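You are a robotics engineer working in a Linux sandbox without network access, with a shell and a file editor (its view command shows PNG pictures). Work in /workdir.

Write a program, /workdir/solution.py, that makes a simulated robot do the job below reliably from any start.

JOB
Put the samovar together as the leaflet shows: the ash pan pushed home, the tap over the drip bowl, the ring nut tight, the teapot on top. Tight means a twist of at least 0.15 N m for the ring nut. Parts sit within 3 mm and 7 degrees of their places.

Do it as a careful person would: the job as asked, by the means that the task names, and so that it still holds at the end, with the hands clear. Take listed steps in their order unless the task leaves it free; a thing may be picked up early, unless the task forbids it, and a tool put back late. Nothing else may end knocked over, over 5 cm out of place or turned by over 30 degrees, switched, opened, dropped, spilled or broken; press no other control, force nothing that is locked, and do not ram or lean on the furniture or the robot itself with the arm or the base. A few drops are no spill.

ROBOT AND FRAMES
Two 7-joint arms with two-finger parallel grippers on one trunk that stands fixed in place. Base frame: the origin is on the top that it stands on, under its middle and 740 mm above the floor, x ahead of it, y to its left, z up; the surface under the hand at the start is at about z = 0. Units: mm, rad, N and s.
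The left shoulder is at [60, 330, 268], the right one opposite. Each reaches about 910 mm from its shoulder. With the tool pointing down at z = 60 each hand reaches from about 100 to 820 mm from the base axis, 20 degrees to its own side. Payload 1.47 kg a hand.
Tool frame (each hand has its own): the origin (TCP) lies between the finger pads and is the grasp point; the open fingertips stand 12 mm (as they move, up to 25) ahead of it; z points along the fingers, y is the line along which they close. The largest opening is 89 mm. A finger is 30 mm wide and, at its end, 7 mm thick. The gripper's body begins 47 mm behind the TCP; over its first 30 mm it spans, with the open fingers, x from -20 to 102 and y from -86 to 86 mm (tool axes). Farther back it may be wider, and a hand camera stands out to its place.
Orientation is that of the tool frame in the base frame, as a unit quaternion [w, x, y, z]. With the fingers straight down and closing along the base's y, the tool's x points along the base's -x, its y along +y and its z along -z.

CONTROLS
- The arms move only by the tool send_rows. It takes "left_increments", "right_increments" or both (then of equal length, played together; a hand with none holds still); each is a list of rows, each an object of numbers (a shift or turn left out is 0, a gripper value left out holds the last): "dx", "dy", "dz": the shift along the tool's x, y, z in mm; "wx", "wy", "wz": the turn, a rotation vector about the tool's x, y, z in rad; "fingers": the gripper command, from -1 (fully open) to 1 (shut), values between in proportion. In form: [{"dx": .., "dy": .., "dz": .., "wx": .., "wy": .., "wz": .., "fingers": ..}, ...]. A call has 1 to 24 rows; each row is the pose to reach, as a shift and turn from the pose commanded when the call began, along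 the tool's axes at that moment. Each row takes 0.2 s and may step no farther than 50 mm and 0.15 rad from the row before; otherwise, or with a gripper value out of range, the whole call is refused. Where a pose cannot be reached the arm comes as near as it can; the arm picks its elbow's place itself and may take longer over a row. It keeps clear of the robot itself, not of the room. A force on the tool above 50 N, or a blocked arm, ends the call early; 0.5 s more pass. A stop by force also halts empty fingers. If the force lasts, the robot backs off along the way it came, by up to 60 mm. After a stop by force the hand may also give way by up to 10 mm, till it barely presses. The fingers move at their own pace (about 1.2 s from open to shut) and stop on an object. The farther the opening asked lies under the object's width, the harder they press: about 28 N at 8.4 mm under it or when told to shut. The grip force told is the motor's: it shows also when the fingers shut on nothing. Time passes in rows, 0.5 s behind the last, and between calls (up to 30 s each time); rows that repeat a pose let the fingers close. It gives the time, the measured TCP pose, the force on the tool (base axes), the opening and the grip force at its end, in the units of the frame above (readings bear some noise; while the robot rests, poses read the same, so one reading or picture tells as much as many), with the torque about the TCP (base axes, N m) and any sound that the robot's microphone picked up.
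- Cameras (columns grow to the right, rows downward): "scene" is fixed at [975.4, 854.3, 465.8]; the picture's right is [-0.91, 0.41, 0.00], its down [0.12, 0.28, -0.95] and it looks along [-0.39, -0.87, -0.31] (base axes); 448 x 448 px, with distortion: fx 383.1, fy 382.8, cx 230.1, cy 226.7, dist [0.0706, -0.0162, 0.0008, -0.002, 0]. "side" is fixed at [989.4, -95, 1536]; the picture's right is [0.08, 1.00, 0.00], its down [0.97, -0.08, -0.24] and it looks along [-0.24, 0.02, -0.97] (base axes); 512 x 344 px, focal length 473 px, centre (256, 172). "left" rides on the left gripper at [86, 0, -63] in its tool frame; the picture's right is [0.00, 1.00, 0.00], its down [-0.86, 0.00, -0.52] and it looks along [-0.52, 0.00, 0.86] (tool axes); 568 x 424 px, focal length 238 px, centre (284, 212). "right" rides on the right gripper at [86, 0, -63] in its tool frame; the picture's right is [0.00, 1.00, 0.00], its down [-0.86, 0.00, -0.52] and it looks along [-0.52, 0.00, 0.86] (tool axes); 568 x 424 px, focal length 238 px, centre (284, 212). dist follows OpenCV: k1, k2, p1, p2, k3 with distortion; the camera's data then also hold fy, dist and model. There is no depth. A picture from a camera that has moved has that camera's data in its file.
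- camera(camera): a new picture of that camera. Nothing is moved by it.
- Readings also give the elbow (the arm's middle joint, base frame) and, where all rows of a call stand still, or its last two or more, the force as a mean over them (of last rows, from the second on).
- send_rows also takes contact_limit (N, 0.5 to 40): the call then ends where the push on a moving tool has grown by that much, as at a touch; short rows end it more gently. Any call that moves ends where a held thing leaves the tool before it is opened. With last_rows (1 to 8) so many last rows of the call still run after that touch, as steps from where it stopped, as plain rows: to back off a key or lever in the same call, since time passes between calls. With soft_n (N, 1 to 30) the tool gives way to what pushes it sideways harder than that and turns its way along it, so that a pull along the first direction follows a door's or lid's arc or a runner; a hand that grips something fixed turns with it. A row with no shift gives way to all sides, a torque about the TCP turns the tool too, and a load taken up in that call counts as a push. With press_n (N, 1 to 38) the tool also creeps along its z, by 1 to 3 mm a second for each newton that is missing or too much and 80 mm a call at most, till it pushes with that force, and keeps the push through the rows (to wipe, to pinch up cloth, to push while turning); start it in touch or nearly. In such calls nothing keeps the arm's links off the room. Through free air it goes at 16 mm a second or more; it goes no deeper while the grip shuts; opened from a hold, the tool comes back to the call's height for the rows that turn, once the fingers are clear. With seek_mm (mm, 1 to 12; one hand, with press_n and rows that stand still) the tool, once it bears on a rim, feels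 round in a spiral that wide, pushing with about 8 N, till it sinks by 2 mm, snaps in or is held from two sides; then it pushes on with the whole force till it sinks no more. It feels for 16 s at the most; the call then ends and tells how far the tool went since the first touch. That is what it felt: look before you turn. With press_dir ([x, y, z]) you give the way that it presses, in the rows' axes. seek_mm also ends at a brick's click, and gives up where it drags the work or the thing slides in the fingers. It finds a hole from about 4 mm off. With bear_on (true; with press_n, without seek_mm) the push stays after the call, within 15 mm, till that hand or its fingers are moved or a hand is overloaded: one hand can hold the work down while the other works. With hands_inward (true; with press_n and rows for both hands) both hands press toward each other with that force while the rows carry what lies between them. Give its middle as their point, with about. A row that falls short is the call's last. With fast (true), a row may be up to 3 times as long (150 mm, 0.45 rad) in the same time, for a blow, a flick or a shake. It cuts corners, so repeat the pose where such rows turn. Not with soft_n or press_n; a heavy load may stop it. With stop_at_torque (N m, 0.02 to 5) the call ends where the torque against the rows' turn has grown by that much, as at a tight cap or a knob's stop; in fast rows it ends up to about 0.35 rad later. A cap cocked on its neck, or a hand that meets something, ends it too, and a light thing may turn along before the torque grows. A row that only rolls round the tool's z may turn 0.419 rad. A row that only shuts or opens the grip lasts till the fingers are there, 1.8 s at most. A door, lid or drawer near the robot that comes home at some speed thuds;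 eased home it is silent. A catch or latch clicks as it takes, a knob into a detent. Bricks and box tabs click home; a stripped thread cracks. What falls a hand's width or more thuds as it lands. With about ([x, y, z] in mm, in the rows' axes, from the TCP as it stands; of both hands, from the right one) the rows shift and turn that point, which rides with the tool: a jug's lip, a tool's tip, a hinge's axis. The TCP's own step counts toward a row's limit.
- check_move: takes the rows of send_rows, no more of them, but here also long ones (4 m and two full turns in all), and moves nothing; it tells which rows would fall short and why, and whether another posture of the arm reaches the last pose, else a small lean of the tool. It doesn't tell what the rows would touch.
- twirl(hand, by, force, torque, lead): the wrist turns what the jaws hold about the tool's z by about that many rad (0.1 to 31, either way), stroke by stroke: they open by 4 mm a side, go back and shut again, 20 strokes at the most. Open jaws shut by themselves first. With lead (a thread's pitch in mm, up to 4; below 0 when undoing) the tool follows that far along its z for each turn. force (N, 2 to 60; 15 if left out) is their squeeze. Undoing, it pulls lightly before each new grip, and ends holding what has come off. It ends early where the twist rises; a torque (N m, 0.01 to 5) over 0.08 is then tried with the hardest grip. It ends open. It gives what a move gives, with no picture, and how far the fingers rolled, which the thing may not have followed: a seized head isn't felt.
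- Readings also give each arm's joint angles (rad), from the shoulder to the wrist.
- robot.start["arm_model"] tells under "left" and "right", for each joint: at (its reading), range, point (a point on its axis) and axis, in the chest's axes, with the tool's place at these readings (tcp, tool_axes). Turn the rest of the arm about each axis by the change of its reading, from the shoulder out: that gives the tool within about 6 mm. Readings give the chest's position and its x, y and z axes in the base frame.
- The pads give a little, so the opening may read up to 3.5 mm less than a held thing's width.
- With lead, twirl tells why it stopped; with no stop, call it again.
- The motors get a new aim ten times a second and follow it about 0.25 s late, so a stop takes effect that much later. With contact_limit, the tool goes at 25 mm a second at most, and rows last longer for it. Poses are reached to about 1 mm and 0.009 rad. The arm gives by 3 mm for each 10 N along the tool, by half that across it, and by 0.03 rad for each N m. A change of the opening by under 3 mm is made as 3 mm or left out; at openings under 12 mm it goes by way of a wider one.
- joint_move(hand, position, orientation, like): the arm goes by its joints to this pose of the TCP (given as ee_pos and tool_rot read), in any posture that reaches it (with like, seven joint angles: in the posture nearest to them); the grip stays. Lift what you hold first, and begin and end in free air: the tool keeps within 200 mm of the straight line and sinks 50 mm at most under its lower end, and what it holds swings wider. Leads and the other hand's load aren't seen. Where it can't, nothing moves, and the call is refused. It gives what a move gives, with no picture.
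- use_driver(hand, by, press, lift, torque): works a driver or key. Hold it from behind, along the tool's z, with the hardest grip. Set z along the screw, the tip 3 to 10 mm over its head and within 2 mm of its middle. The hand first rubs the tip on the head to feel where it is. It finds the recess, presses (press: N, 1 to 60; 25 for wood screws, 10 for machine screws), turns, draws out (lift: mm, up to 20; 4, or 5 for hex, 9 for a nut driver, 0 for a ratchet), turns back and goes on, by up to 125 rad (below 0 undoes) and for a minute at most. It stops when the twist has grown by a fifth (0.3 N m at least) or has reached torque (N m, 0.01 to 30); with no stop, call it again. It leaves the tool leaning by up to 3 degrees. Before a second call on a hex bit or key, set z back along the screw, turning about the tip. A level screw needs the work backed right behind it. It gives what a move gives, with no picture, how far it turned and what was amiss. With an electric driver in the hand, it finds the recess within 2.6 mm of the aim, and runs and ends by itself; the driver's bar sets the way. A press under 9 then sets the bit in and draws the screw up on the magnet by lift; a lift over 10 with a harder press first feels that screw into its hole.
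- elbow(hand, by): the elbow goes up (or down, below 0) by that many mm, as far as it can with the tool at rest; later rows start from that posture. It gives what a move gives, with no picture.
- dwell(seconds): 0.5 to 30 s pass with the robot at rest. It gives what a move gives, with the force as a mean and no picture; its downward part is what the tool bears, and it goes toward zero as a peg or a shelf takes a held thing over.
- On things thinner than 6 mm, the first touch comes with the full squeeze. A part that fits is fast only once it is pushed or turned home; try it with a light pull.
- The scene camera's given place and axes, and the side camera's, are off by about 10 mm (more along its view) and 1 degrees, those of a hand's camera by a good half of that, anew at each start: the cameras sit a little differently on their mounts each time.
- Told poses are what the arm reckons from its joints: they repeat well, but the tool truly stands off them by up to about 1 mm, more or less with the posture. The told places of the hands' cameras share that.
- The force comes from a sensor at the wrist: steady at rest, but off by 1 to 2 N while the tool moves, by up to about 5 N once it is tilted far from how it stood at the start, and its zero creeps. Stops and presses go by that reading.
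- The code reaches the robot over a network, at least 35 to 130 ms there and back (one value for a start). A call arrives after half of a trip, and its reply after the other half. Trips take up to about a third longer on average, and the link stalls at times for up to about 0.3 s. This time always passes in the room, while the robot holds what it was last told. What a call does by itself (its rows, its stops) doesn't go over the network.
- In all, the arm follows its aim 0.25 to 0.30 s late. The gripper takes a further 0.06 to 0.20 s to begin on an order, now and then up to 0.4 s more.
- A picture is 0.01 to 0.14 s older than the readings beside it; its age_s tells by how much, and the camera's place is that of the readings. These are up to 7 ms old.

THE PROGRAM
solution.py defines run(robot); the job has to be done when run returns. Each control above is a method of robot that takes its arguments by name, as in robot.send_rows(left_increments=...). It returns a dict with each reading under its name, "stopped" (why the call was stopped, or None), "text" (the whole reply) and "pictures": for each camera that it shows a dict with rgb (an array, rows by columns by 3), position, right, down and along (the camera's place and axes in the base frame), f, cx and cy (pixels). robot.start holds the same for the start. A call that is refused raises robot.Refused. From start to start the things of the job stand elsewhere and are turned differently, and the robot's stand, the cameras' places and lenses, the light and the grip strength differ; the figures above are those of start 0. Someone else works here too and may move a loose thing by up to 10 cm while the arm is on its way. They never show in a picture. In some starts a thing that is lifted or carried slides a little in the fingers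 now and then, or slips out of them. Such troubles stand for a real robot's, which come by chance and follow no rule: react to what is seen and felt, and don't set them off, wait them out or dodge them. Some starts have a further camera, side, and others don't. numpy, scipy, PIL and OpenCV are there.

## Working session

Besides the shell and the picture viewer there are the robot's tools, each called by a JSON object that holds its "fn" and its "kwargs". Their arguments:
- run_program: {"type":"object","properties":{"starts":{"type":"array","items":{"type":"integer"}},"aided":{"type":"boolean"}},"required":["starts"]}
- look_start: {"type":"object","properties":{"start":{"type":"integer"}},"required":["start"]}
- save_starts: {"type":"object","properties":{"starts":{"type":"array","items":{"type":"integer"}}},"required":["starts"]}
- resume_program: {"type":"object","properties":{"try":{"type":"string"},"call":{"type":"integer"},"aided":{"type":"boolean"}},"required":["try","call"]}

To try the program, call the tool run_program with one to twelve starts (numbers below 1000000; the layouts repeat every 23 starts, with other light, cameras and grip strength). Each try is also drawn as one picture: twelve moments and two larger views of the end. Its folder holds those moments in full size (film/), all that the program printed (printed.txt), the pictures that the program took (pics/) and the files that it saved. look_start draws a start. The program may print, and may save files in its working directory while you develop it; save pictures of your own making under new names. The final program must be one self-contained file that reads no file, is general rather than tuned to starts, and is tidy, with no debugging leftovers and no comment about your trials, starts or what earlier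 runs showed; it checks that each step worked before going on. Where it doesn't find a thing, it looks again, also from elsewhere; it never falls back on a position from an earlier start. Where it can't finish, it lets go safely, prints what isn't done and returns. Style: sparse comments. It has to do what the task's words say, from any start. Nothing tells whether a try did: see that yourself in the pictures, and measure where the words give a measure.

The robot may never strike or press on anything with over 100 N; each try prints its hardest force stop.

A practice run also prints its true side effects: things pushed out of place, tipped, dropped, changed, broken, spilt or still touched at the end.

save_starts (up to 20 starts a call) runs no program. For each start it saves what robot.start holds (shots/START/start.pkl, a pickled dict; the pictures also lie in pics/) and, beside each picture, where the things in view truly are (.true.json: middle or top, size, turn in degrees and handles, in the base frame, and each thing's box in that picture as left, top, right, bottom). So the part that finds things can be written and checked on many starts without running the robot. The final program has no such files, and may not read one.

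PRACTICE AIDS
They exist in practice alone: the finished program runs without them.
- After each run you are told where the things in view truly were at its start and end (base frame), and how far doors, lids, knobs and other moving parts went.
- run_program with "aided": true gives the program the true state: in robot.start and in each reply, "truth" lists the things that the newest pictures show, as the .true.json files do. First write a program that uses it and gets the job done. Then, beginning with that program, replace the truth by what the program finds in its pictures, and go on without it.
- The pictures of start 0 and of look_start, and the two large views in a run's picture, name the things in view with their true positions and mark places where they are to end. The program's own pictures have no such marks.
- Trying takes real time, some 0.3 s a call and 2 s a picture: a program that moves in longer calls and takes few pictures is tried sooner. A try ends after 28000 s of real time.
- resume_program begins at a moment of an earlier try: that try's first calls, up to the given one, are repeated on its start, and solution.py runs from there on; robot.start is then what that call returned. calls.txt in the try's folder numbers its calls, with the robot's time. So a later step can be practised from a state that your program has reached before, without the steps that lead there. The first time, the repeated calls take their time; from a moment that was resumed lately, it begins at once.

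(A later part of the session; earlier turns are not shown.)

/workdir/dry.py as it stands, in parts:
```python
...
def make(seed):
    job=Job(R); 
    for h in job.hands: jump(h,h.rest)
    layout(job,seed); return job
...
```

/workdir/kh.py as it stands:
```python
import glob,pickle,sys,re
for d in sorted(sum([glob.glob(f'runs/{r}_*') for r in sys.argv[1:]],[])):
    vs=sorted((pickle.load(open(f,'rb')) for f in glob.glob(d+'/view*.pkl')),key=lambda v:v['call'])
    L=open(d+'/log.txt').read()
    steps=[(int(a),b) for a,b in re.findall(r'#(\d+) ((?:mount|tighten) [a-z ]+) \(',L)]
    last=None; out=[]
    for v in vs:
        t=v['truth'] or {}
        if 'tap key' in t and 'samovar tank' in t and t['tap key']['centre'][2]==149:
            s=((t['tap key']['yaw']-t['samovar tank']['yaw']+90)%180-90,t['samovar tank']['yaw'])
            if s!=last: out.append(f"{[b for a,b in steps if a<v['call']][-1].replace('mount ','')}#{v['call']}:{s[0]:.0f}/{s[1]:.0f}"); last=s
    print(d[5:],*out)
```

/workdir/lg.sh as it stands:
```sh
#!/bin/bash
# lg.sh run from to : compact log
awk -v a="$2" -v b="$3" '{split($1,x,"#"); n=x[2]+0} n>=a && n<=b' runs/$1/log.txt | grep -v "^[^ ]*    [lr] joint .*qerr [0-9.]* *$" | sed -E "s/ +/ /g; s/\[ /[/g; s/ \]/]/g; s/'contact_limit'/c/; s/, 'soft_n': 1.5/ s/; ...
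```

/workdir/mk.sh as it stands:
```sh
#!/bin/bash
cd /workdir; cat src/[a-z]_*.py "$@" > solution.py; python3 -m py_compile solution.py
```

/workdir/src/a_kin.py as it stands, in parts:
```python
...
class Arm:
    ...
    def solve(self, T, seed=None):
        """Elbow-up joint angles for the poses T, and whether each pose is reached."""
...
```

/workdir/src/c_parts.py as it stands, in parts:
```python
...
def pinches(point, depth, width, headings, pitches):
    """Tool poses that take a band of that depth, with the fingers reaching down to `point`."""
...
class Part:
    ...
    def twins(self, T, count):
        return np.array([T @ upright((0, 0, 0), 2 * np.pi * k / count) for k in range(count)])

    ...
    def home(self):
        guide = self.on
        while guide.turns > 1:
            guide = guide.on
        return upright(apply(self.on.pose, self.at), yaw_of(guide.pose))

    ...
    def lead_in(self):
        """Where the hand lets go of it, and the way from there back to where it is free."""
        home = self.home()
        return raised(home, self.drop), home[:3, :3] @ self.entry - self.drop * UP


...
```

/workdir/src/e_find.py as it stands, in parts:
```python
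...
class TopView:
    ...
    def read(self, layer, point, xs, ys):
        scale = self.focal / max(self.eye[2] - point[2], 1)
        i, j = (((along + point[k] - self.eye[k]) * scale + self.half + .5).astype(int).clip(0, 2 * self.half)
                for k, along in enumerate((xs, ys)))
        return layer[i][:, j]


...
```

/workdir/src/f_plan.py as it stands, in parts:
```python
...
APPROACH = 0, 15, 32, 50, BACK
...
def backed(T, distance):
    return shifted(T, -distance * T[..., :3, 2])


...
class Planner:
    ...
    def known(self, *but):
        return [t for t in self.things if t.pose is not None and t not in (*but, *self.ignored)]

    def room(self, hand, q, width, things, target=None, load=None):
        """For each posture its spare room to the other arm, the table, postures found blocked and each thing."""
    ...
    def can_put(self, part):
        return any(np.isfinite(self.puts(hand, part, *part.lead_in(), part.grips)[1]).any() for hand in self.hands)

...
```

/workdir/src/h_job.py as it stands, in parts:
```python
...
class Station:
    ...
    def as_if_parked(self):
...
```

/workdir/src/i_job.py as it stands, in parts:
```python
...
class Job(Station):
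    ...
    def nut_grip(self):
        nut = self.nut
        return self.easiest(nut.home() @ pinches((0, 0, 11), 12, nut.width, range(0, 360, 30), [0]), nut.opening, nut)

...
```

```bash
cd /workdir; cat src/g_hand.py src/h_job.py
```

```text
# ---------------------------------------------------------------- hands

# edges of one open finger in the tool frame: from, to, samples, dark side
FINGER_EDGES = [((-13.3, -44.35, 3.9), (-13.3, -44.35, -23.2), 14, 1),
                ((3.1, -44.35, 9.85), (-12.8, -44.35, 9.85), 8, 1),
                ((16.23, -48.8, 9.68), (16.23, -47.2, 9.68), 3, 1),
                ((17.22, -50.89, 8.75), (17.22, -51.1, -4.9), 5, -1),
                ((9.63, -57.62, -9.65), (9.52, -57.81, -26.05), 9, -1),
                ((9.61, -63.87, -35.18), (10.31, -73.06, -45.17), 10, -1)]


def camera_mount(pictures):
    """The hand camera's true pose on the gripper, from pictures of the open fingers."""
    edges = [(np.add(a, t * np.subtract(b, a)) * [1, m, 1], np.subtract(b, a) * [1, m, 1] / 100, dark * m)
             for a, b, count, dark in FINGER_EDGES for m in (1, -1) for t in spread(count, 1)]
    p, tangent, dark = map(np.array, zip(*edges))
    focal, middle = pictures[0]['f'], np.array([pictures[0]['cx'], pictures[0]['cy']]) - .5
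    greys = [blur(picture['rgb'].astype(np.float32).mean(2), .6) for picture in pictures]
    shade = blur(np.median(greys, 0), 1.5)

    def mount(x):
        return MOUNT @ frame(x[:3], turn(x[3:6] / 100))

    def project(x, points):
        c = apply(inv(mount(x)), points)
        return c[:, :2] / c[:, 2:] * focal + middle

    def outward(x):
        u = project(x, p)
        return u, across(u, project(x, p + tangent)) * dark[:, None]

    def stands_out(x):
        u, n = outward(x)
        inner, outer = sample(shade, u - 3 * n), sample(shade, u + 3 * n)
        return np.mean((outer - inner) / (outer + inner + 10) * (outer > 0))

    x = max(np.random.default_rng(0).normal(size=(2000, 7)) * [4.5, 4.5, 5.5, .3, .3, .3, 0], key=stands_out)
    for reach in (10, 6, 4, 2.5, 2):
        u, n = outward(x)
        offset, i, seen = np.arange(-reach - 1, reach + 1.1, .5), np.arange(len(u)), []
        for grey in greys:
            profile = sample(grey, u[:, None] + offset[:, None] * n[:, None])
            rise = profile[:, 2:] - profile[:, :-2]
            k = (rise * np.exp(-(profile[:, :-2] - 90).clip(0) / 30))[:, 1:-1].argmax(1) + 1
            k = (k + (rise[i, k + 1] > rise[i, k])).clip(1, rise.shape[1] - 2)
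            a, b, c = rise[i, k - 1], rise[i, k], rise[i, k + 1]
            peak = offset[k + 1] + .25 * ((c - a) / np.maximum(2 * b - a - c, 1e-3)).clip(-2, 2)
            sure = (b > 8) & (b >= a) & (b >= c) & (u[:, 1] < len(grey) - 4)
            seen.append((p[sure], (u + n * peak[:, None])[sure], n[sure]))
        points, pixels, normals = map(np.concatenate, zip(*seen))
        x = least_squares(lambda x: np.r_[((project(x, points) - pixels) * normals).sum(1) + x[6],
                                          x * [.05, .05, .05, .5, .5, .5, 3]],
                          x, loss='soft_l1' if reach > 3 else 'cauchy', f_scale=reach / 8).x
    return mount(x)


def tool_pose(picture):
    u, _, v = np.linalg.svd(np.transpose([picture['right'], picture['down'], picture['along']]))
    return frame(picture['position'], u @ v) @ inv(MOUNT)


class Hand:
    """One arm with its gripper and camera. `load` is the part it holds, `held` that part's pose in the tool."""

    def __init__(self, robot, name):
        self.robot, self.name = robot, name
        chest = frame(robot.start['chest position'], np.transpose(robot.start['chest axes']))
        self.arm = Arm(robot.start['arm_model'][name], chest)
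        self.mount, self.offsets = MOUNT, []
        self.load, self.held, self.hold, self.bumped = None, None, 0, False
        spot = self.arm.shoulder + [250, np.copysign(130, self.arm.shoulder[1]), 250]
        self.rest, self.blocked = self.arm.solve(frame(spot, hand_axes(0, 0)))[0][0], []
        self.read(robot.start)
        self.aim = self.pose[:3, :3]

    def read(self, reply):
        w, x, y, z = reply[self.name + '_tool_rot']
        self.pose = frame(reply[self.name + '_ee_pos'], Rotation.from_quat([x, y, z, w]).as_matrix())
        self.q, self.force = np.array(reply[self.name + '_joint angles']), np.array(reply[self.name + '_force'])
        self.width = min(max(reply[self.name + '_width'], 0), WIDEST)
        return reply

    def rows(self, rows, **options):
        return self.read(self.robot.send_rows(**{self.name + '_increments': rows}, **options))

    def move(self, T, pace=20, **options):
        """Go straight to the pose; tells whether it got there unstopped."""
        shift = self.aim.T @ (T[:3, 3] - self.pose[:3, 3])
        twist = self.aim.T @ turn_of(T[:3, :3] @ self.pose[:3, :3].T)
        count = int(min(max(norm(shift) / pace, norm(twist) / .08), 22)) + 1
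        keys = 'dx', 'dy', 'dz', 'wx', 'wy', 'wz'
        rows = [dict(zip(keys, (np.r_[shift, twist] * (k + 1) / count).tolist())) for k in range(count)]
        stopped = self.rows(rows + rows[-1:], **options)['stopped']
        self.aim = self.aim @ turn(twist)
        if stopped or norm(turn_of(self.aim.T @ self.pose[:3, :3])) > .03:
            self.aim = self.pose[:3, :3]
        return not stopped

    def bring(self, T, pace, **options):
        """Move the load straight to the pose; tells whether it got there unstopped."""
        arrived = self.move(T @ inv(self.held), pace, **options)
        self.bumped |= not arrived
        self.check_grip()
        return arrived

    def load_pose(self):
        return self.pose @ self.held

    def slides(self, T):
        """Poses that the load may have taken from T by swinging or sliding between the pads."""
        p, tip = apply(inv(self.pose) @ T, self.load.shape.skin), fingertip(self.width)
        off = norm(p - np.c_[p[:, 0].clip(-14, 14), np.sign(p[:, 1]) * self.width / 2, p[:, 2].clip(tip - 30, tip)],
                   axis=1)
        pinch = apply(self.pose, p[off < off.min() + 2].mean(0) * [1, 0, 1])
        droop = np.cross(UP, apply(T, self.load.shape.centre) - pinch)
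        swings = [0 * UP] + [angle * unit(droop) for angle in (.15, .3, .48) if norm(droop) > 20]
        moves = list(product(swings, (0, 6, 13)))[1:]
        if self.load.shape.radius > 100:
            moves += [(angle * self.pose[:3, 1] + sag * unit(droop), 3)
                      for angle, sag in product((-.45, -.3, -.15, .15, .3, .45), (0, .1))]
        elif self.bumped:
            moves += [(angle * self.pose[:3, 1], 0) for angle in (-.65, -.42, -.2, .2, .42, .65)]
            moves += [(angle * T[:3, 2], 0) for angle in (-.2, .2) if self.load.turns < ROUND]
        return [frame(pinch - sunk * UP, turn(swing)) @ frame(-pinch) @ T for swing, sunk in moves]

    def from_rest(self):
        return norm((self.pose - self.arm.pose(self.rest)[0])[:3, 3])

    def jump(self, q):
        """Go to the posture by a straight move of the joints; tells whether it got there unstopped."""
        T = self.arm.pose(q)[0]
        x, y, z, w = Rotation.from_matrix(T[:3, :3]).as_quat().tolist()
        try:
            reply = self.read(self.robot.joint_move(hand=self.name, position=T[:3, 3].tolist(),
                                                    orientation=[w, x, y, z], like=q.tolist()))
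        except self.robot.Refused:
            steps = np.linspace(self.q, q, int(4 * abs(q - self.q).max()) + 3)[1:]
            return all(self.move(step, 35) for step in self.arm.pose(steps))
        self.aim = self.pose[:3, :3] if reply['stopped'] else T[:3, :3]
        return not reply['stopped']

    def grip(self, width):
        self.rows([{'fingers': float(np.clip(1 - 2 * width / WIDEST, -1, 1))}] * 2)

    def twirl(self, torque):
        """Screw on what is between the fingers; tells whether it came to a stop."""
        reply = self.read(self.robot.twirl(hand=self.name, by=12, force=20, torque=torque, lead=3))
        self.aim = self.pose[:3, :3]
        return 'twist' in (reply['stopped'] or '')

    def resists(self, width, torque):
        """Whether what is between the fingers withstands that twist."""
        self.grip(width - 10)
        reply = self.rows([{'wz': .02 * k} for k in range(1, 13)], stop_at_torque=torque)
        self.grip(width + 8)
        self.aim = self.pose[:3, :3]
        return 'torque' in (reply['stopped'] or '')

    def check_grip(self):
        if self.load and self.width < self.hold - 3:
            raise self.let_go().missed('slipped out')

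    def let_go(self):
        part, self.load = self.load, None
        part.pose = self.load_pose()
        self.grip(part.width + 10)
        self.back_off()
        return part

    def back_off(self):
        self.move(backed(self.pose, 25), 8)
        self.move(backed(self.pose, BACK - 25))

    def picture(self):
        picture = self.robot.camera(camera=self.name)['pictures'][self.name]
        self.offsets.append(apply(inv(tool_pose(picture)), self.pose[:3, 3]))
        self.pose = self.pose_in(picture)
        return picture

    def pose_in(self, picture):
        """The tool's pose by the picture's data, less their steady offset from the arm's readings."""
        return tool_pose(picture) @ frame(np.median(self.offsets, 0))

    def view(self, picture):
        pose = self.pose_in(picture)
        return View(picture, pose @ self.mount, [apply(pose, c) for c in gripper_corners(self.width)])

    def look(self):
        return self.view(self.picture())


# ---------------------------------------------------------------- the table

FREE = 10, 10, 10, .3, .3, .3
LEVEL = 5, 5, .7, .003, .003, .1
SLIDING = 20, 20, .5, .002, .002, .1
WIDE, FINE = (5, 3, 2, 1.3, .8), (1.3, .8)
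GOOD, SURE, FOUND = .3, .42, .45
TABLE = 100, 870, -770, 770
# camera place (y toward the hand's own side), heading and pitch
OVERVIEW = [((330, 300, 570), 0, 14), ((440, 130, 470), 180, 25), ((440, 420, 500), -150, 35),
            ((600, 490, 420), -70, 25), ((700, 320, 400), 0, 14), ((700, 90, 400), 0, 14), ((540, 260, 420), 0, 27)]


def around(p, x, y):
    return p[0] - x, p[0] + x, p[1] - y, p[1] + y


def best_fit(fits):
    return max(fits, key=lambda found: found[1], default=(None, 0))


class Station:
    """The robot and what it knows of the table: moving about and finding things."""

    def __init__(self, robot):
        self.robot = robot
        self.hands = [Hand(robot, name) for name in HANDS]
        self.base, self.parts = make_parts()
        self.tank, self.nut = (part for part in self.parts if part.name in ('samovar tank', 'ring nut'))
        self.board, self.leaflet, self.stand = make_fixtures()
        self.unseen = Part('unseen', Shape(200, air=[box(170, 850, -700, 700, 0, 275)]), margin=0)
        self.unseen.pose, self.doubts = np.eye(4), set()
        self.plan = Planner(self.hands, [self.unseen, self.board, self.leaflet, self.stand, self.base] + self.parts)

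    def assembly(self):
        return [self.base] + [part for part in self.parts if part.placed]

    def loose(self):
        return [part for part in self.parts if not part.placed]

    # moving

    def go(self, hand, q):
        path = self.plan.route(hand, q)
        if path is None:
            raise Setback('no clear way for the arm')
        for stop in path:
            start = hand.q
            arrived = hand.jump(stop)
            hand.check_grip()
            if not arrived:
                hand.blocked.append(hand.arm.balls(hand.q)[0])
                hand.jump(start)
                raise Setback('the arm was stopped on its way')

    def approach(self, hand, T):
        """Bring the hand to where a straight move leads to the pose."""
        q, ok = hand.arm.solve(backed(T, BACK), hand.arm.solve(T)[0])
        if not ok[0]:
            raise Setback('out of reach')
        self.go(self.use(hand), q[0])

    def park(self, hand):
        if hand.from_rest() > 20:
            self.go(hand, hand.rest)

    def use(self, hand):
        self.park(self.hands[hand is self.hands[0]])
        return hand

    def hand_at_work(self):
        return max(self.hands, key=Hand.from_rest)

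    def hand_near(self, p):
        return self.use(min(self.hands, key=lambda hand: norm(hand.arm.shoulder - p)))

    @contextmanager
    def as_if_parked(self):
        actual = [(hand.q, hand.pose) for hand in self.hands]
        for hand in self.hands:
            hand.q, hand.pose = hand.rest, hand.arm.pose(hand.rest)[0]
        try:
            yield
        finally:
            for hand, state in zip(self.hands, actual):
                hand.q, hand.pose = state

    # seeing

    def overview(self, hand):
        """Pictures of the hand's half of the table from high up."""
        side, pictures = np.sign(hand.arm.shoulder[1]), [hand.picture()]
        for (x, y, z), heading, pitch in OVERVIEW:
            R = hand_axes(side * rad(heading), rad(pitch))
            q, ok = hand.arm.solve([frame([x, side * y, z + lift] - R @ MOUNT[:3, 3], R) for lift in (0, 70, 140)])
            ok &= self.plan.room(self.use(hand), q, hand.width, self.plan.known()).min(1) > 5
            if ok.any():
                self.go(hand, q[ok.argmax()])
                pictures.append(hand.picture())
        return pictures

    def views_at(self, hand, target, distance, count, part=None, besides=()):
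        views, eyes = [], [view.eye for view in besides]
        while len(views) < count and len(eyes) < len(besides) + count + 2:
            for more in (0, 60, 130):
                cost, q = self.plan.viewpoint(hand, target, distance + more, part, eyes)
                if cost < 8:
                    break
            if not np.isfinite(cost):
                break
            eyes.append(apply(hand.arm.pose(q)[0], MOUNT[:3, 3]))
            with suppress(Setback):
                self.go(hand, q)
                views.append(hand.look())
        return views

    def views_of(self, part, hand, besides=()):
        return self.views_at(hand, apply(part.pose, part.sight), 130 + 1.3 * part.shape.radius, 2, part, besides)

    def refit(self, part, views, give=FREE, start=None, **options):
        start = part.pose if start is None else start
        M, match = fit([(part.shape, start)], views, bodies(self.plan.known(part, self.board)), give, **options)
        T = M @ start
        return T @ upright((0, 0, 0), (yaw_of(start) - yaw_of(T)) * (part.turns == ROUND)), match

    def settle(self, part, views, start):
        """The best fit of a loose part near that pose, stood level where it nearly is."""
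        T, match = best_fit(self.refit(part, views, start=T) for T in [start] + variants(part, start, self.board))
        floor = 12 * (T[2, 3] > 6)
        if tilt_of(T) < .07 and abs(T[2, 3] - floor) < 5.5:
            T, match = self.refit(part, views, LEVEL, upright([*T[:2, 3], floor], yaw_of(T)), blurs=FINE)
            T = upright([*T[:2, 3], floor], yaw_of(T))
        elif tilt_of(T) > FALLEN:
            low = apply(T, part.shape.skin)[:, 2].min()
            T = raised(T, np.clip(12 * (low > 6) - low, -3, 3))
        return T, match

    # finding

    def find_fixtures(self, views, tops):
        board, leaflet = self.board, self.leaflet
        ways = [upright((0, 0, 0), rad(yaw)) for yaw in np.arange(-9, 10, 1.5)]
        T, match = best_fit(self.refit(board, views, SLIDING, T, blurs=WIDE[:-1])
                            for _, T in islice(scan(board.shape, ways, tops, (400, 750, -350, 350)), 4))
        if match < .2:
            raise Setback('the board was not found')
        board.pose = upright(T[:3, 3] * [1, 1, 0], yaw_of(T))
        self.stand.pose = board.pose @ frame(self.stand.at)
        for sheet in islice(sloping_sheets(matched_points(views)), 3):
            T, match = best_fit(self.refit(leaflet, views, (8, 8, 5, .03, .03, .03), T, blurs=WIDE[:-1])
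                                for T in leaflet_poses(leaflet.shape, *sheet))
            if match > .35 or len(sheet[0]) > 80:
                leaflet.pose = T
                break

    def rated(self, part, views, tops, area, fallen=False):
        """(rating, pose) at the likeliest places that no other thing takes up."""
        found, others = [], self.plan.known(part, self.board, self.stand)
        for _, T in islice(scan(part.shape, stances(part, fallen), tops, area), 25):
            near = nearest_views(views, apply(T, part.shape.centre), 4)
            if near and not any(overlaps(part, T, other) for other in others):
                T, match = self.settle(part, near, self.refit(part, near, start=T, blurs=(3, 2))[0])
                if -4 < apply(T, part.shape.skin)[:, 2].min() < 20:
                    found.append((match + .3 * colour_match(part.shape, T, near), T))
                if len(found) > 4:
                    break
        return found

    def find(self, parts, views, tops, area):
        """Give the parts the poses that fit best, the big ones first and no two in one place."""
        for part in parts:
            part.pose = None
        big = sorted((part for part in parts if part.shape.radius > 60), key=lambda part: -part.shape.radius)
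        ratings = {}
        for group in [[part] for part in big] + [[part for part in parts if part not in big]]:
            for part, (rating, T) in zip(group, shared_out(group, [self.rated(p, views, tops, area) for p in group])):
                part.pose, ratings[part] = T if rating > FOUND else None, rating
        for part in parts:
            if ratings[part] < .6 and part is not self.base:
                for rating, T in self.rated(part, views, tops, area, fallen=True):
                    if rating > max(ratings[part], FOUND) + .05:
                        part.pose, ratings[part] = T, rating
            part.lost = part.pose is None

    def survey(self):
        """Look over the whole table and find all that is loose; the first time also how the cameras sit."""
        views, first = [], self.board.pose is None
        for hand in self.hands:
            hand.grip(WIDEST)
            self.park(hand)
        for hand in self.hands:
            pictures = self.overview(hand)
            if first:
                hand.mount = camera_mount(pictures)
            views += [hand.view(picture) for picture in pictures]
        self.interpret(views, first)

    def interpret(self, views, first):
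        tops, self.unseen.pose = [TopView(view) for view in views], None
        try:
            if first:
                self.find_fixtures(views, tops)
            missing = [self.base] * (first or self.base.lost) + self.loose()
            self.find(missing, views, tops, around(self.board.pose[:3, 3], 260, 560) if first else TABLE)
        finally:
            self.unseen.pose = np.eye(4) if self.base.pose is None else None

    def search(self, part):
        """Look for a lost part near where it was."""
        if part.pose is not None:
            p = part.centre() * [1, 1, 0] + 30 * UP
            views = self.views_at(self.hand_near(p), p, 260 + part.shape.radius, 3, part)
            self.find([part], views, [TopView(view) for view in views], around(p, 150, 150))

    def inspect(self, part, hand):
        views = self.views_of(part, hand)
        T, match = self.settle(part, views, part.pose)
        if match < SURE:
            raise part.missed('is not where it was')
        part.pose = T
        return views
```

```bash
cd /workdir; export OMP_NUM_THREADS=1 OPENBLAS_NUM_THREADS=1; cat > /tmp/d1.py <<'E'
import sys; sys.argv=['x']
exec(open('dry.py').read().split("if __name__")[0])
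job=make(1)
with job.as_if_parked():
    for part in job.parts: part.pose=None
    for part in job.parts:
        print(part.name, job.plan.can_put(part), job.nut_grip() is not None if part is job.nut else '')
        part.pose, part.placed = part.home(), True
E
python3 /tmp/d1.py
```

```text
ash pan True 
drip bowl True 
sealing ring True 
samovar tank True 
tap key False 
tank lid True 
ring nut True True
crown True 
teapot True 
infuser True 
teapot lid True 
```

```bash
cd /workdir; ./mk.sh devtail.py; diff runs/020_start5018/solution.py solution.py | head -150 | grep -n -i -B2 -A6 "drop=" 
```

```text
10-> 
11-520c523
12:<         turns=2, on=tank, at=(100.3, 0, 23), entry=(0, 0, 24), drop=6, push=(3, 3.5), short=4,
13----
14:>         turns=2, on=tank, at=(100.3, 0, 23), entry=(0, 0, 24), drop=3.5, push=(3, 3.5), short=5, exposed=True,
15-534c537,538
16-<         turns=1, on=crown, at=(0, 0, 32.5), entry=(0, 0, 7.5), width=9, gape=20, short=4.5, leeway=2, grips=grips)
17----
18:>         turns=1, on=crown, at=(0, 0, 32.5), entry=(0, 0, 7.5), width=9, gape=20, drop=1, short=4, leeway=2,
19->         grips=grips)
20-543c547
21-<         turns=1, on=base, at=(0, 3.3, 7.5), entry=(0, 65.5, 0), width=14.5, gape=20, push=(2.5, 6),
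22----
23->         turns=1, on=base, at=(0, 3.3, 7.5), entry=(0, 65.5, 0), width=14.5, gape=20, push=(2.5, 6), exposed=True,
24-545c549
```

```bash
cd /workdir; export OMP_NUM_THREADS=1 OPENBLAS_NUM_THREADS=1; cat > /tmp/d1.py <<'E'
import sys; sys.argv=['x']
exec(open('dry.py').read().split("if __name__")[0])
np.set_printoptions(precision=1)
job=make(1)
with job.as_if_parked():
    for part in job.parts: part.pose=None
    for part in job.parts[:4]:
        part.pose, part.placed = part.home(), True
    key=job.parts[4]
    for drop in (2,3.5,5,6):
      key.drop=drop
      place,entry=key.lead_in()
      print('drop',drop)
      for hand in job.hands:
        T=(key.twins(place,2)[:,None]@key.grips).reshape(-1,4,4)
        q,ok=hand.arm.solve(T)
        g=job.plan.room(hand,q,key.width+10,job.plan.known(key))
        print(hand.name,ok.astype(int)); print(g[:,-1])
E
python3 /tmp/d1.py; python3 kh.py 020 2>&1 | head -40
```

```text
drop 2
left [1 1 1 1 0 0 0 0 0 0 0 0 0 0 1 1 1 1]
[ -7.7  -8.4  -1.9  -1.6 -17.5 -17.6 -37.2 -34.2 -47.1 -47.1 -34.2 -37.2 -17.5 -17.5  -1.6  -1.9  -8.4  -7.7]
right [0 0 0 1 1 1 1 1 1 1 1 1 1 1 1 0 0 0]
[-27.3 -25.9 -10.3  -1.6  -2.8  -1.6  -1.9  -8.4  -7.7  -7.7  -8.4  -1.9  -1.6  -2.8  -1.6 -10.5 -26.  -27.2]
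drop 3.5
left [1 1 1 1 0 0 0 0 0 0 0 0 0 0 1 1 1 1]
[ -7.2  -7.4  -1.2  -0.3 -17.3 -17.5 -37.2 -34.2 -47.1 -47.1 -34.2 -37.2 -17.5 -17.2  -0.3  -1.2  -7.4  -7.2]
right [0 0 0 1 1 1 1 1 1 1 1 1 1 1 1 0 0 0]
[-27.3 -26.1 -10.1  -0.3  -1.4  -0.3  -1.2  -7.4  -7.2  -7.2  -7.4  -1.2  -0.3  -1.4  -0.3 -10.4 -26.2 -27.2]
drop 5
left [1 1 1 1 0 0 0 0 0 0 0 0 0 0 1 1 1 1]
[ -6.1  -6.   -0.4   1.  -17.  -17.4 -37.3 -34.2 -47.1 -47.1 -34.2 -37.3 -17.4 -16.9   1.   -0.4  -6.   -6.1]
right [0 0 0 1 1 1 1 1 1 1 1 1 1 1 1 0 0 0]
[-27.2 -26.3  -9.8   1.    0.    1.   -0.4  -6.   -6.1  -6.1  -6.   -0.4   1.    0.    1.  -10.1 -26.4 -27.2]
drop 6
left [1 1 1 1 0 0 0 0 0 0 0 0 0 0 1 1 1 1]
[ -5.3  -5.1   0.3   1.9 -16.7 -17.4 -37.3 -34.3 -47.1 -47.1 -34.2 -37.3 -17.4 -16.7   1.9   0.3  -5.1  -5.3]
right [0 0 0 1 1 1 1 1 1 1 1 1 1 1 1 0 0 0]
[-27.2 -26.4  -9.5   1.9   1.    1.9   0.3  -5.1  -5.3  -5.3  -5.1   0.3   1.9   1.    1.9  -9.8 -26.5 -27.1]
020_start5018 tap key#226:-2/91
020_start5021 tap key#204:0/88
020_start5025 tap key#230:0/89 tighten ring nut#331:10/89
020_start5026 tap key#198:-1/91 tighten ring nut#274:0/91
020_start5027 tap key#197:-1/91 tank lid#254:-2/91 crown#329:-3/91
020_start5030 tap key#237:-2/90 tank lid#254:-1/90 tank lid#268:1/90 tighten ring nut#313:1/91
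020_start5031 tap key#224:0/90
020_start5035 tap key#229:0/90
```

```bash
cd /workdir; export OMP_NUM_THREADS=1 OPENBLAS_NUM_THREADS=1; cat > /tmp/d1.py <<'E'
import sys; sys.argv=['x']
exec(open('dry.py').read().split("if __name__")[0])
np.set_printoptions(precision=1)
job=make(1)
with job.as_if_parked():
    for part in job.parts: part.pose=None
    for part in job.parts:
        part.pose, part.placed = part.home(), True
    key=job.parts[4]
    P=(-60,-45,-37,-30,-22,-15,-8,0)
    for z in (42,44,46):
     for w in (16,22):
      print('z',z,'w',w)
      G=np.array(pinches((0,0,z),52-z-1,6,[90],P))
      for hand in job.hands[1:]:
        T=(key.twins(key.home(),2)[1:,None]@G).reshape(-1,4,4)
        q,ok=hand.arm.solve(T)
        g=np.min([job.plan.room(hand,hand.arm.solve(backed(T,d),q)[0],w,job.plan.known(key)).min(1) for d in APPROACH],0)
        print(hand.name,ok.astype(int),g)
    print('edgewise')
    for z in (36,40):
      G=np.array(pinches((0,0,z),8,23.6,[0,180],(15,30,45,60,75,-15,-30,-45,-60,-75)))
      for hand in job.hands:
        T=key.home()@G
        q,ok=hand.arm.solve(T)
        g=np.min([job.plan.room(hand,hand.arm.solve(backed(T,d),q)[0],36,job.plan.known(key)).min(1) for d in APPROACH],0)
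        print(hand.name,ok.astype(int),g)
print(job.base.pose)
E
python3 /tmp/d1.py; ./lg.sh 020_start5025 225 335 200 | cut -c1-200 | head -120
```

```text
z 42 w 16
right [1 1 1 1 1 1 1 1] [ -8.2  -9.6  -6.7  -4.2  -3.9  -3.5  -3.6 -16. ]
z 42 w 22
right [1 1 1 1 1 1 1 1] [ -9.5 -10.5  -6.6  -6.2  -5.5  -4.6  -4.5 -16. ]
z 44 w 16
right [1 1 1 1 1 1 1 1] [ -7.5  -8.7  -4.9  -3.1  -2.7  -2.   -2.6 -14.6]
z 44 w 22
right [1 1 1 1 1 1 1 1] [ -8.5  -8.6  -4.8  -5.3  -3.8  -2.8  -5.3 -14.6]
z 46 w 16
right [1 1 1 1 1 1 1 1] [ -6.1  -6.8  -3.1  -2.1  -1.1  -0.6  -3.6 -13.2]
z 46 w 22
right [1 1 1 1 1 1 1 1] [ -6.5  -6.7  -4.3  -3.7  -2.   -3.   -6.3 -13.2]
edgewise
left [1 1 1 1 1 0 0 0 0 0 0 0 0 0 0 1 1 1 1 1] [-29.9 -63.4 -50.5 -41.4 -47.1 -32.1 -39.3 -40.3 -51.  -49.6 -32.1 -39.2 -40.3 -51.  -49.5 -29.8 -63.4 -50.4 -41.4 -47.1]
right [1 1 1 1 1 0 0 0 0 0 0 0 0 0 0 1 1 1 1 1] [-29.9 -63.3 -50.5 -41.4 -47.2  -7.  -31.3 -33.9 -39.6 -50.6 -20.9 -31.2 -33.9 -39.6 -50.6 -29.9 -63.3 -50.5 -41.4 -47.2]
left [1 1 1 1 1 0 0 0 0 0 0 0 0 0 0 1 1 1 1 1] [-27.4 -59.8 -50.5 -38.2 -43.3 -32.4 -39.3 -40.5 -50.8 -49.4 -32.5 -39.3 -40.5 -50.8 -49.3 -27.4 -59.8 -50.5 -38.2 -43.3]
right [1 1 1 1 1 0 0 0 0 0 0 0 0 0 0 1 1 1 1 1] [-28.3 -59.7 -50.5 -38.2 -43.4  -7.8 -29.  -34.6 -39.3 -51.  -20.7 -29.  -34.5 -39.3 -51.  -28.2 -59.7 -50.5 -38.2 -43.4]
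[[  1.    0.    0.  550.8]
 [  0.    1.    0.  -75. ]
 [  0.    0.    1.   12. ]
 [  0.    0.    0.    1. ]]
417s#225 r [0 0 0] at [601.7 -177.1 195.] F [-0.1 -0.1 -0.2] w 16.0 0.0 
418s#226 r [-0.1 0.1 -25.] at [603.1 -183.7 219.6] F [-0.2 -0.6 0.1] w 16.0 0.0 
420s#227 r [-0.2 0.1 -45.] at [603.5 -194. 263.8] F [0.2 -0.3 0.2] w 16.0 0.0 
420s#227 measure tap key 
428s#233 sight m=0.47 [-0.8 0.1 -0.3] yaw 0.0 err [-0.5 0.8 -0.6] tilt 0.2/0 yaw 0.6
428s#233 fit tap key [63, 64] m=0.55 [599.8 -175.3 122.4] err [-1.2 0.7 -0.6] tilt 0.0/1 yaw -0.0
428s#233 fit tap key [63, 64] m=0.59 [600.7 -176.1 121.9] err [-0.9 0.5 -1.1] tilt 1.7/1 yaw -0.3
428s#233 MEASURED tap key True [-0. 0.3 -0.] ang 0.6 true [-0.3 -0.4 0.] 1 err [-1.2 0.7 -0.3] tilt 0.1/1 yaw -0.0
428s#233 mount tank lid 
428s#233 take tank lid 
428s#233 inspect tank lid right 
436s#238 settle tank lid [65, 66] m=0.68 [384.8 180.6 12.] err [-0.2 0.6 0.] tilt 0.0/0 yaw -0.1
442s#241 r [0 0 0] at [339.3 212.8 126.1] F [0.1 -0.4 0.1] w 27.9 0.1 
442s#242 settle tank lid [65, 66, 67] m=0.67 [384.8 180.6 12.] err [-0.2 0.6 0.] tilt 0.0/0 yaw 0.4
442s#242 fit tank lid [67] m=0.63 [384.8 180.7 12.8] err [-0.3 0.7 0.8] tilt 0.2/0 yaw 0.7
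442s#242 grasp tank lid right 
445s#243 r [-1. -0. 34.6] {c: 8} at [336.9 203. 93.8] F [-0.2 -0.5 0.2] w 27.9 0.0 
448s#244 r [0.8 -0.1 35.6] {c: 6} at [334.5 195. 58.7] F [-0.7 -0.2 1.2] w 27.9 0.0 
449s#245 r [0 0 0] at [334.7 194.9 58.6] F [0. -1.1 0.3] w 15.0 27.6 
451s#246 r [-3.8 -0. -14.5] at [335.2 195.3 73.3] F [-0.2 -0.4 -1.8] w 15.0 27.9 
452s#247 r [-11.5 -0. -43.5] at [334.8 195.1 109.] F [0. -0.2 -0.6] w 0.0 22.6 STOP4 the held thing left the t 
454s#248 r [0 0 0] at [334.9 195.2 109.1] F [0.1 -0.3 -0.3] w 24.1 0.1 
455s#249 r [-0. 0. -25.] at [336.6 201.2 133.4] F [-0.6 -0.2 0.] w 24.1 0.0 
457s#250 r [-0. 0. -45.] at [338.7 212.2 176.9] F [0. -0.1 -0.3] w 24.1 0.0 
457s#250 SETBACK mount the tank lid slipped out
457s#250 mount tank lid 
457s#250 locate tank lid 
457s#250 search tank lid 
470s#258 find tank lid [380.6 181.1 12.] tilt 0 err [-0.4 -0.9 0.] tilt 0.0/0 yaw 0.2
470s#258 take tank lid 
478s#259 inspect tank lid right 
485s#264 settle tank lid [71, 72] m=0.70 [380.4 182.4 12.] err [-0.6 0.4 0.] tilt 0.0/0 yaw -0.1
490s#266 r [0 0 0] at [325.3 175.6 126.8] F [-0.1 -0.2 0.] w 27.9 0.0 
490s#267 settle tank lid [71, 72, 73] m=0.70 [380.4 182.3 12.] err [-0.6 0.3 0.] tilt 0.0/0 yaw -0.1
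490s#267 fit tank lid [73] m=0.71 [380.4 182.3 13.2] err [-0.6 0.3 1.2] tilt 0.2/0 yaw -0.0
490s#267 grasp tank lid right 
493s#268 r [-0.6 0.1 35.1] {c: 8} at [327.5 183.9 92.8] F [0. -0.1 0.1] w 27.9 0.1 
495s#269 r [0.3 -0.3 34.8] {c: 6} at [329.2 192.8 59.5] F [0.1 -0.2 0.2] w 27.9 0.0 
496s#270 r [0 0 0] at [329.2 192.7 59.6] F [0.1 -0.3 0.5] w 15.0 27.8 
498s#271 r [3.9 0. -14.5] at [329. 192.9 74.5] F [-0.1 -0.1 -1.8] w 15.0 27.7 
500s#272 r [11.7 0. -43.4] at [329.6 192.6 119.3] F [0. -0.2 -1.5] w 15.0 28.3 
500s#273 held tank lid 74 [380. 182.3 72.4] err [-0.1 0.3 1.4] tilt 0.6/0 yaw 0.6 
500s#273 insert right 
506s#276 r [0.1 0.5 0.5] {c: 8} at [498.5 -121.9 331.9] F [0.1 -0.3 -1.5] w 15.0 28.1 
506s#277 held tank lid 75 [500.4 -173.4 284.4] err [0.2 -0.7 1.4] tilt 1.4/1 yaw -0.2 
506s#277 sight m=0.54 [1.1 -0.7 0.1] yaw -0.1 err [0.6 0. -0.3] tilt 0.3/0 yaw 0.4
508s#278 r [-2.8 0.3 15.1] {c: 8} at [500. -123.1 317.2] F [0. -0.4 -1.5] w 15.0 27.9 
508s#279 held tank lid 76 [500.5 -175.1 270.7] err [-0.5 -0.2 1.7] tilt 0.3/0 yaw 0.4 
508s#279 sight m=0.56 [1. -0.7 0.2] yaw -0.2 err [0.5 -0. -0.1] tilt 0.3/0 yaw 0.4
508s#279 feed right 
512s#280 r [-1.5 -0.8 5.5] {c: 5} at [499.9 -121.9 310.9] F [0.3 -0.3 -2.] w 15.0 28.2 
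515s#281 r [-2.9 -0.1 11.6] {c: 5 s} at [499.6 -122.2 297.7] F [0. -0.2 -1.8] w 15.0 28.2 
517s#282 r [-10.2 -0.5 41.] {c: 6 s} at [500.1 -122.1 259.6] F [-0.8 -0.9 -0.5] w 15.0 27.7 STOP6 Fnged by as much as was a 
519s#283 r [0 0 0] at [500.1 -122.1 259.5] F [0. -0.3 -0.2] w 24.1 0.1 
520s#284 r [0. -0. -25.] at [494.2 -121.6 284.1] F [-0.2 -0.2 0.] w 24.5 0.1 
522s#285 r [0. -0. -45.] at [482.9 -121.1 327.5] F [-0.1 -0.6 0.2] w 24.1 0.1 
522s#285 measure tank lid 
525s#289 sight m=0.62 [1.4 -0.3 -0.1] yaw -0.2 err [0.9 0.4 -0.4] tilt 0.3/0 yaw 0.3
525s#289 fit tank lid [77, 78] m=0.69 [500.9 -174. 212.6] err [-0.1 -0. 0.6] tilt 0.1/0 yaw 0.4
525s#289 fit tank lid [77, 78] m=0.70 [500.9 -174.1 212.9] err [-0.2 -0.1 0.9] tilt 0.1/0 yaw 0.4
525s#289 MEASURED tank lid True [0. 0.1 0.5] ang 0.1 true [1. 0.6 -0.5] 0 err [-0.1 -0. 0.7] tilt 0.0/0 yaw 0.4
525s#289 mount ring nut 
525s#289 take ring nut 
525s#289 inspect ring nut right 
534s#294 settle ring nut [79, 80] m=0.77 [603.8 -501.3 12.] err [-0.2 -0.3 0.] tilt 0.0/0
540s#297 r [0 0 0] at [604. -501.4 108.3] F [-0.2 -0.4 -0.2] w 77.5 0.1 
540s#298 settle ring nut [79, 80, 81] m=0.77 [603.9 -501.2 12.] err [-0.1 -0.2 0.] tilt 0.0/0
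540s#298 fit ring nut [81] m=0.79 [604. -501. 11.9] err [0. 0.1 -0.1] tilt 0.4/0
540s#298 grasp ring nut right 
543s#299 r [0.2 -0.2 34.7] {c: 8} at [603.8 -501. 73.8] F [0.1 -0.2 0.1] w 77.5 0.0 
546s#300 r [0.1 0.3 35.1] {c: 6} at [604.2 -501.1 38.7] F [0. -0.3 -0.2] w 77.5 0.1 
547s#301 r [0 0 0] at [604.2 -501.1 38.8] F [0.2 -0.4 0.] w 55.1 27.8 
549s#302 r [-0. 0. -15.] at [604.1 -501.6 54.4] F [-0.1 -0.3 -1.3] w 55.1 27.6 
550s#303 r [-0.1 0.1 -45.] at [603.7 -501.3 98.8] F [-0.3 -0.4 -1.1] w 55.1 27.5 
550s#304 held ring nut 82 [603.5 -501.6 72.] err [-0.5 0.4 -0.] tilt 0.2/0 
550s#304 insert right 
555s#307 r [-0.1 0.2 -0.5] {c: 8} at [499.9 -174.8 316.9] F [0. -0.3 -1.3] w 54.4 28.2 
555s#308 held ring nut 83 [500.3 -174.2 290.2] err [0.3 0.7 0.2] tilt 0.4/0 
555s#308 sight m=0.60 [-0.2 0.7 0.] yaw -0.1 err [-0.8 0.5 -0.] tilt 0.0/0 yaw -0.5
557s#309 r [0.1 -0.2 14.2] {c: 8} at [500. -175.2 302.4] F [-0.2 0. -1.1] w 54.4 28.5 
557s#310 held ring nut 84 [500.5 -174.7 276.1] err [0.4 1.3 0.1] tilt 0.4/0 
557s#310 sight m=0.60 [-0.3 0.6 0.2] yaw -0.2 err [-0.8 0.4 0.2] tilt 0.0/0 yaw -0.6
557s#310 feed right 
559s#311 r [0.1 -0.4 5.1] {c: 5} at [499.8 -174.4 297.9] F [-0.4 -0.3 -1.3] w 54.4 27.8 
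561s#312 r [0.1 0.1 12.] {c: 5 s} at [500.3 -174.7 285.2] F [-0.4 -0.5 -1.5] w 54.4 27.4 
563s#313 r [0.2 0.2 27.7] {c: 6 s} at [500.2 -174.8 266.9] F [-0.1 -0.5 0.3] w 54.1 28.0 STOP3 Fnged by as much as was a 
564s#314 r [0 0 0] at [500.3 -174.8 266.9] F [0.1 -0.5 0.4] w 65.6 0.0 
566s#315 r [-0. -0. -25.] at [500.1 -174.5 292.4] F [-0.1 -0.1 -0.1] w 65.6 0.1 
568s#316 r [-0.1 -0. -45.] at [500.8 -175.2 336.8] F [-0.1 -0.6 0.] w 65.6 0.0 
568s#316 tighten ring nut 
570s#318 r [0 0 0] at [500.7 -175. 336.2] F [-0.4 0.3 -0.3] w 68.7 0.0 
570s#319 sight m=0.64 [0. 1. -0.] yaw -0.2 err [-0.5 0.6 -0.] tilt 0.0/0 yaw -0.6
574s#320 r [0.5 -0.6 69.4] {c: 6} at [500.2 -174.4 266.6] F [-0.4 -0.1 0.3] w 68.7 0.0 
576s#321 r [0 0 0] at [499.9 -174.2 267.5] F [-0.1 -0.3 0.2] w 56.1 16.3 
616s#322 r twirl {'by': 12, 'force': 20, 'torque': 0.25, 'lead': 3} at [500.2 -174.8 263.8] F [0.1 -0.1 -0.2] w 70.4 0.1 
616s#322 TEXT [0.0, -0.02, 0.01] 0]] | fingers rolled: 12.008 | strokes: 5
662s#323 r twirl {'by': 12, 'force': 20, 'torque': 0.25, 'lead': 3} at [500.1 -175. 260.9] F [-0.3 -0.5 0.1] w 70.7 0.0 the twist at the wrist rose to the torque asked for 
662s#323 TEXT [0.06, -0.06, 0.0] 0]] | fingers rolled: 7.034 | strokes: 5 | stopped: the twist at the wrist rose to the torque asked for
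664s#324 r [0 0 0] at [500.1 -175. 260.9] F [0.1 -0.3 0.] w 54.1 24.9 
664s#325 r [0 0 0] {'stop_at_torque': 0.2} at [500. -175.1 260.9] F [0.2 -0.2 0.1] w 54.1 24.7 STOP2 the torque grew by the am 
664s#325 TEXT [0.04, -0.16, -0.1] 0]] | STOP2 the torque grew by the am 
666s#326 r [0 0 0] at [500. -175.1 260.8] F [-0.2 -0.4 0.1] w 63.6 0.0 
667s#327 r [0 0 0] at [500. -175.1 260.8] F [-0.1 -0.5 0.] w 67.7 0.1 
668s#328 r [0. 0. -25.] at [499.9 -175.1 285.8] F [-0.5 -0.2 -0.4] w 67.7 0.1 
670s#329 r [0.1 0. -45.] at [500.6 -175. 331.5] F [-0.1 -0.2 0.] w 67.7 0.1 
670s#329 measure ring nut 
674s#333 sight m=0.59 [0.1 0.4 -0.1] yaw -0.2 err [-0.3 0. -0.1] tilt 0.0/0 yaw -0.6
674s#333 fit ring nut [86, 87] m=0.75 [500.3 -174.6 233.6] err [0.3 0.5 -0.4] tilt 0.0/0
674s#333 fit ring nut [86, 87] m=0.76 [500.3 -174.7 233.3] err [0.4 0.4 -0.8] tilt 0.4/0
674s#333 MEASURED ring nut True [-0.1 -0.1 -0.3] ang 0.1 true [-0.8 -0. 0.] 0 err [0.3 0.5 -0.3] tilt 0.1/0
674s#333 mount crown 
674s#333 take crown 
674s#333 inspect crown right 
```

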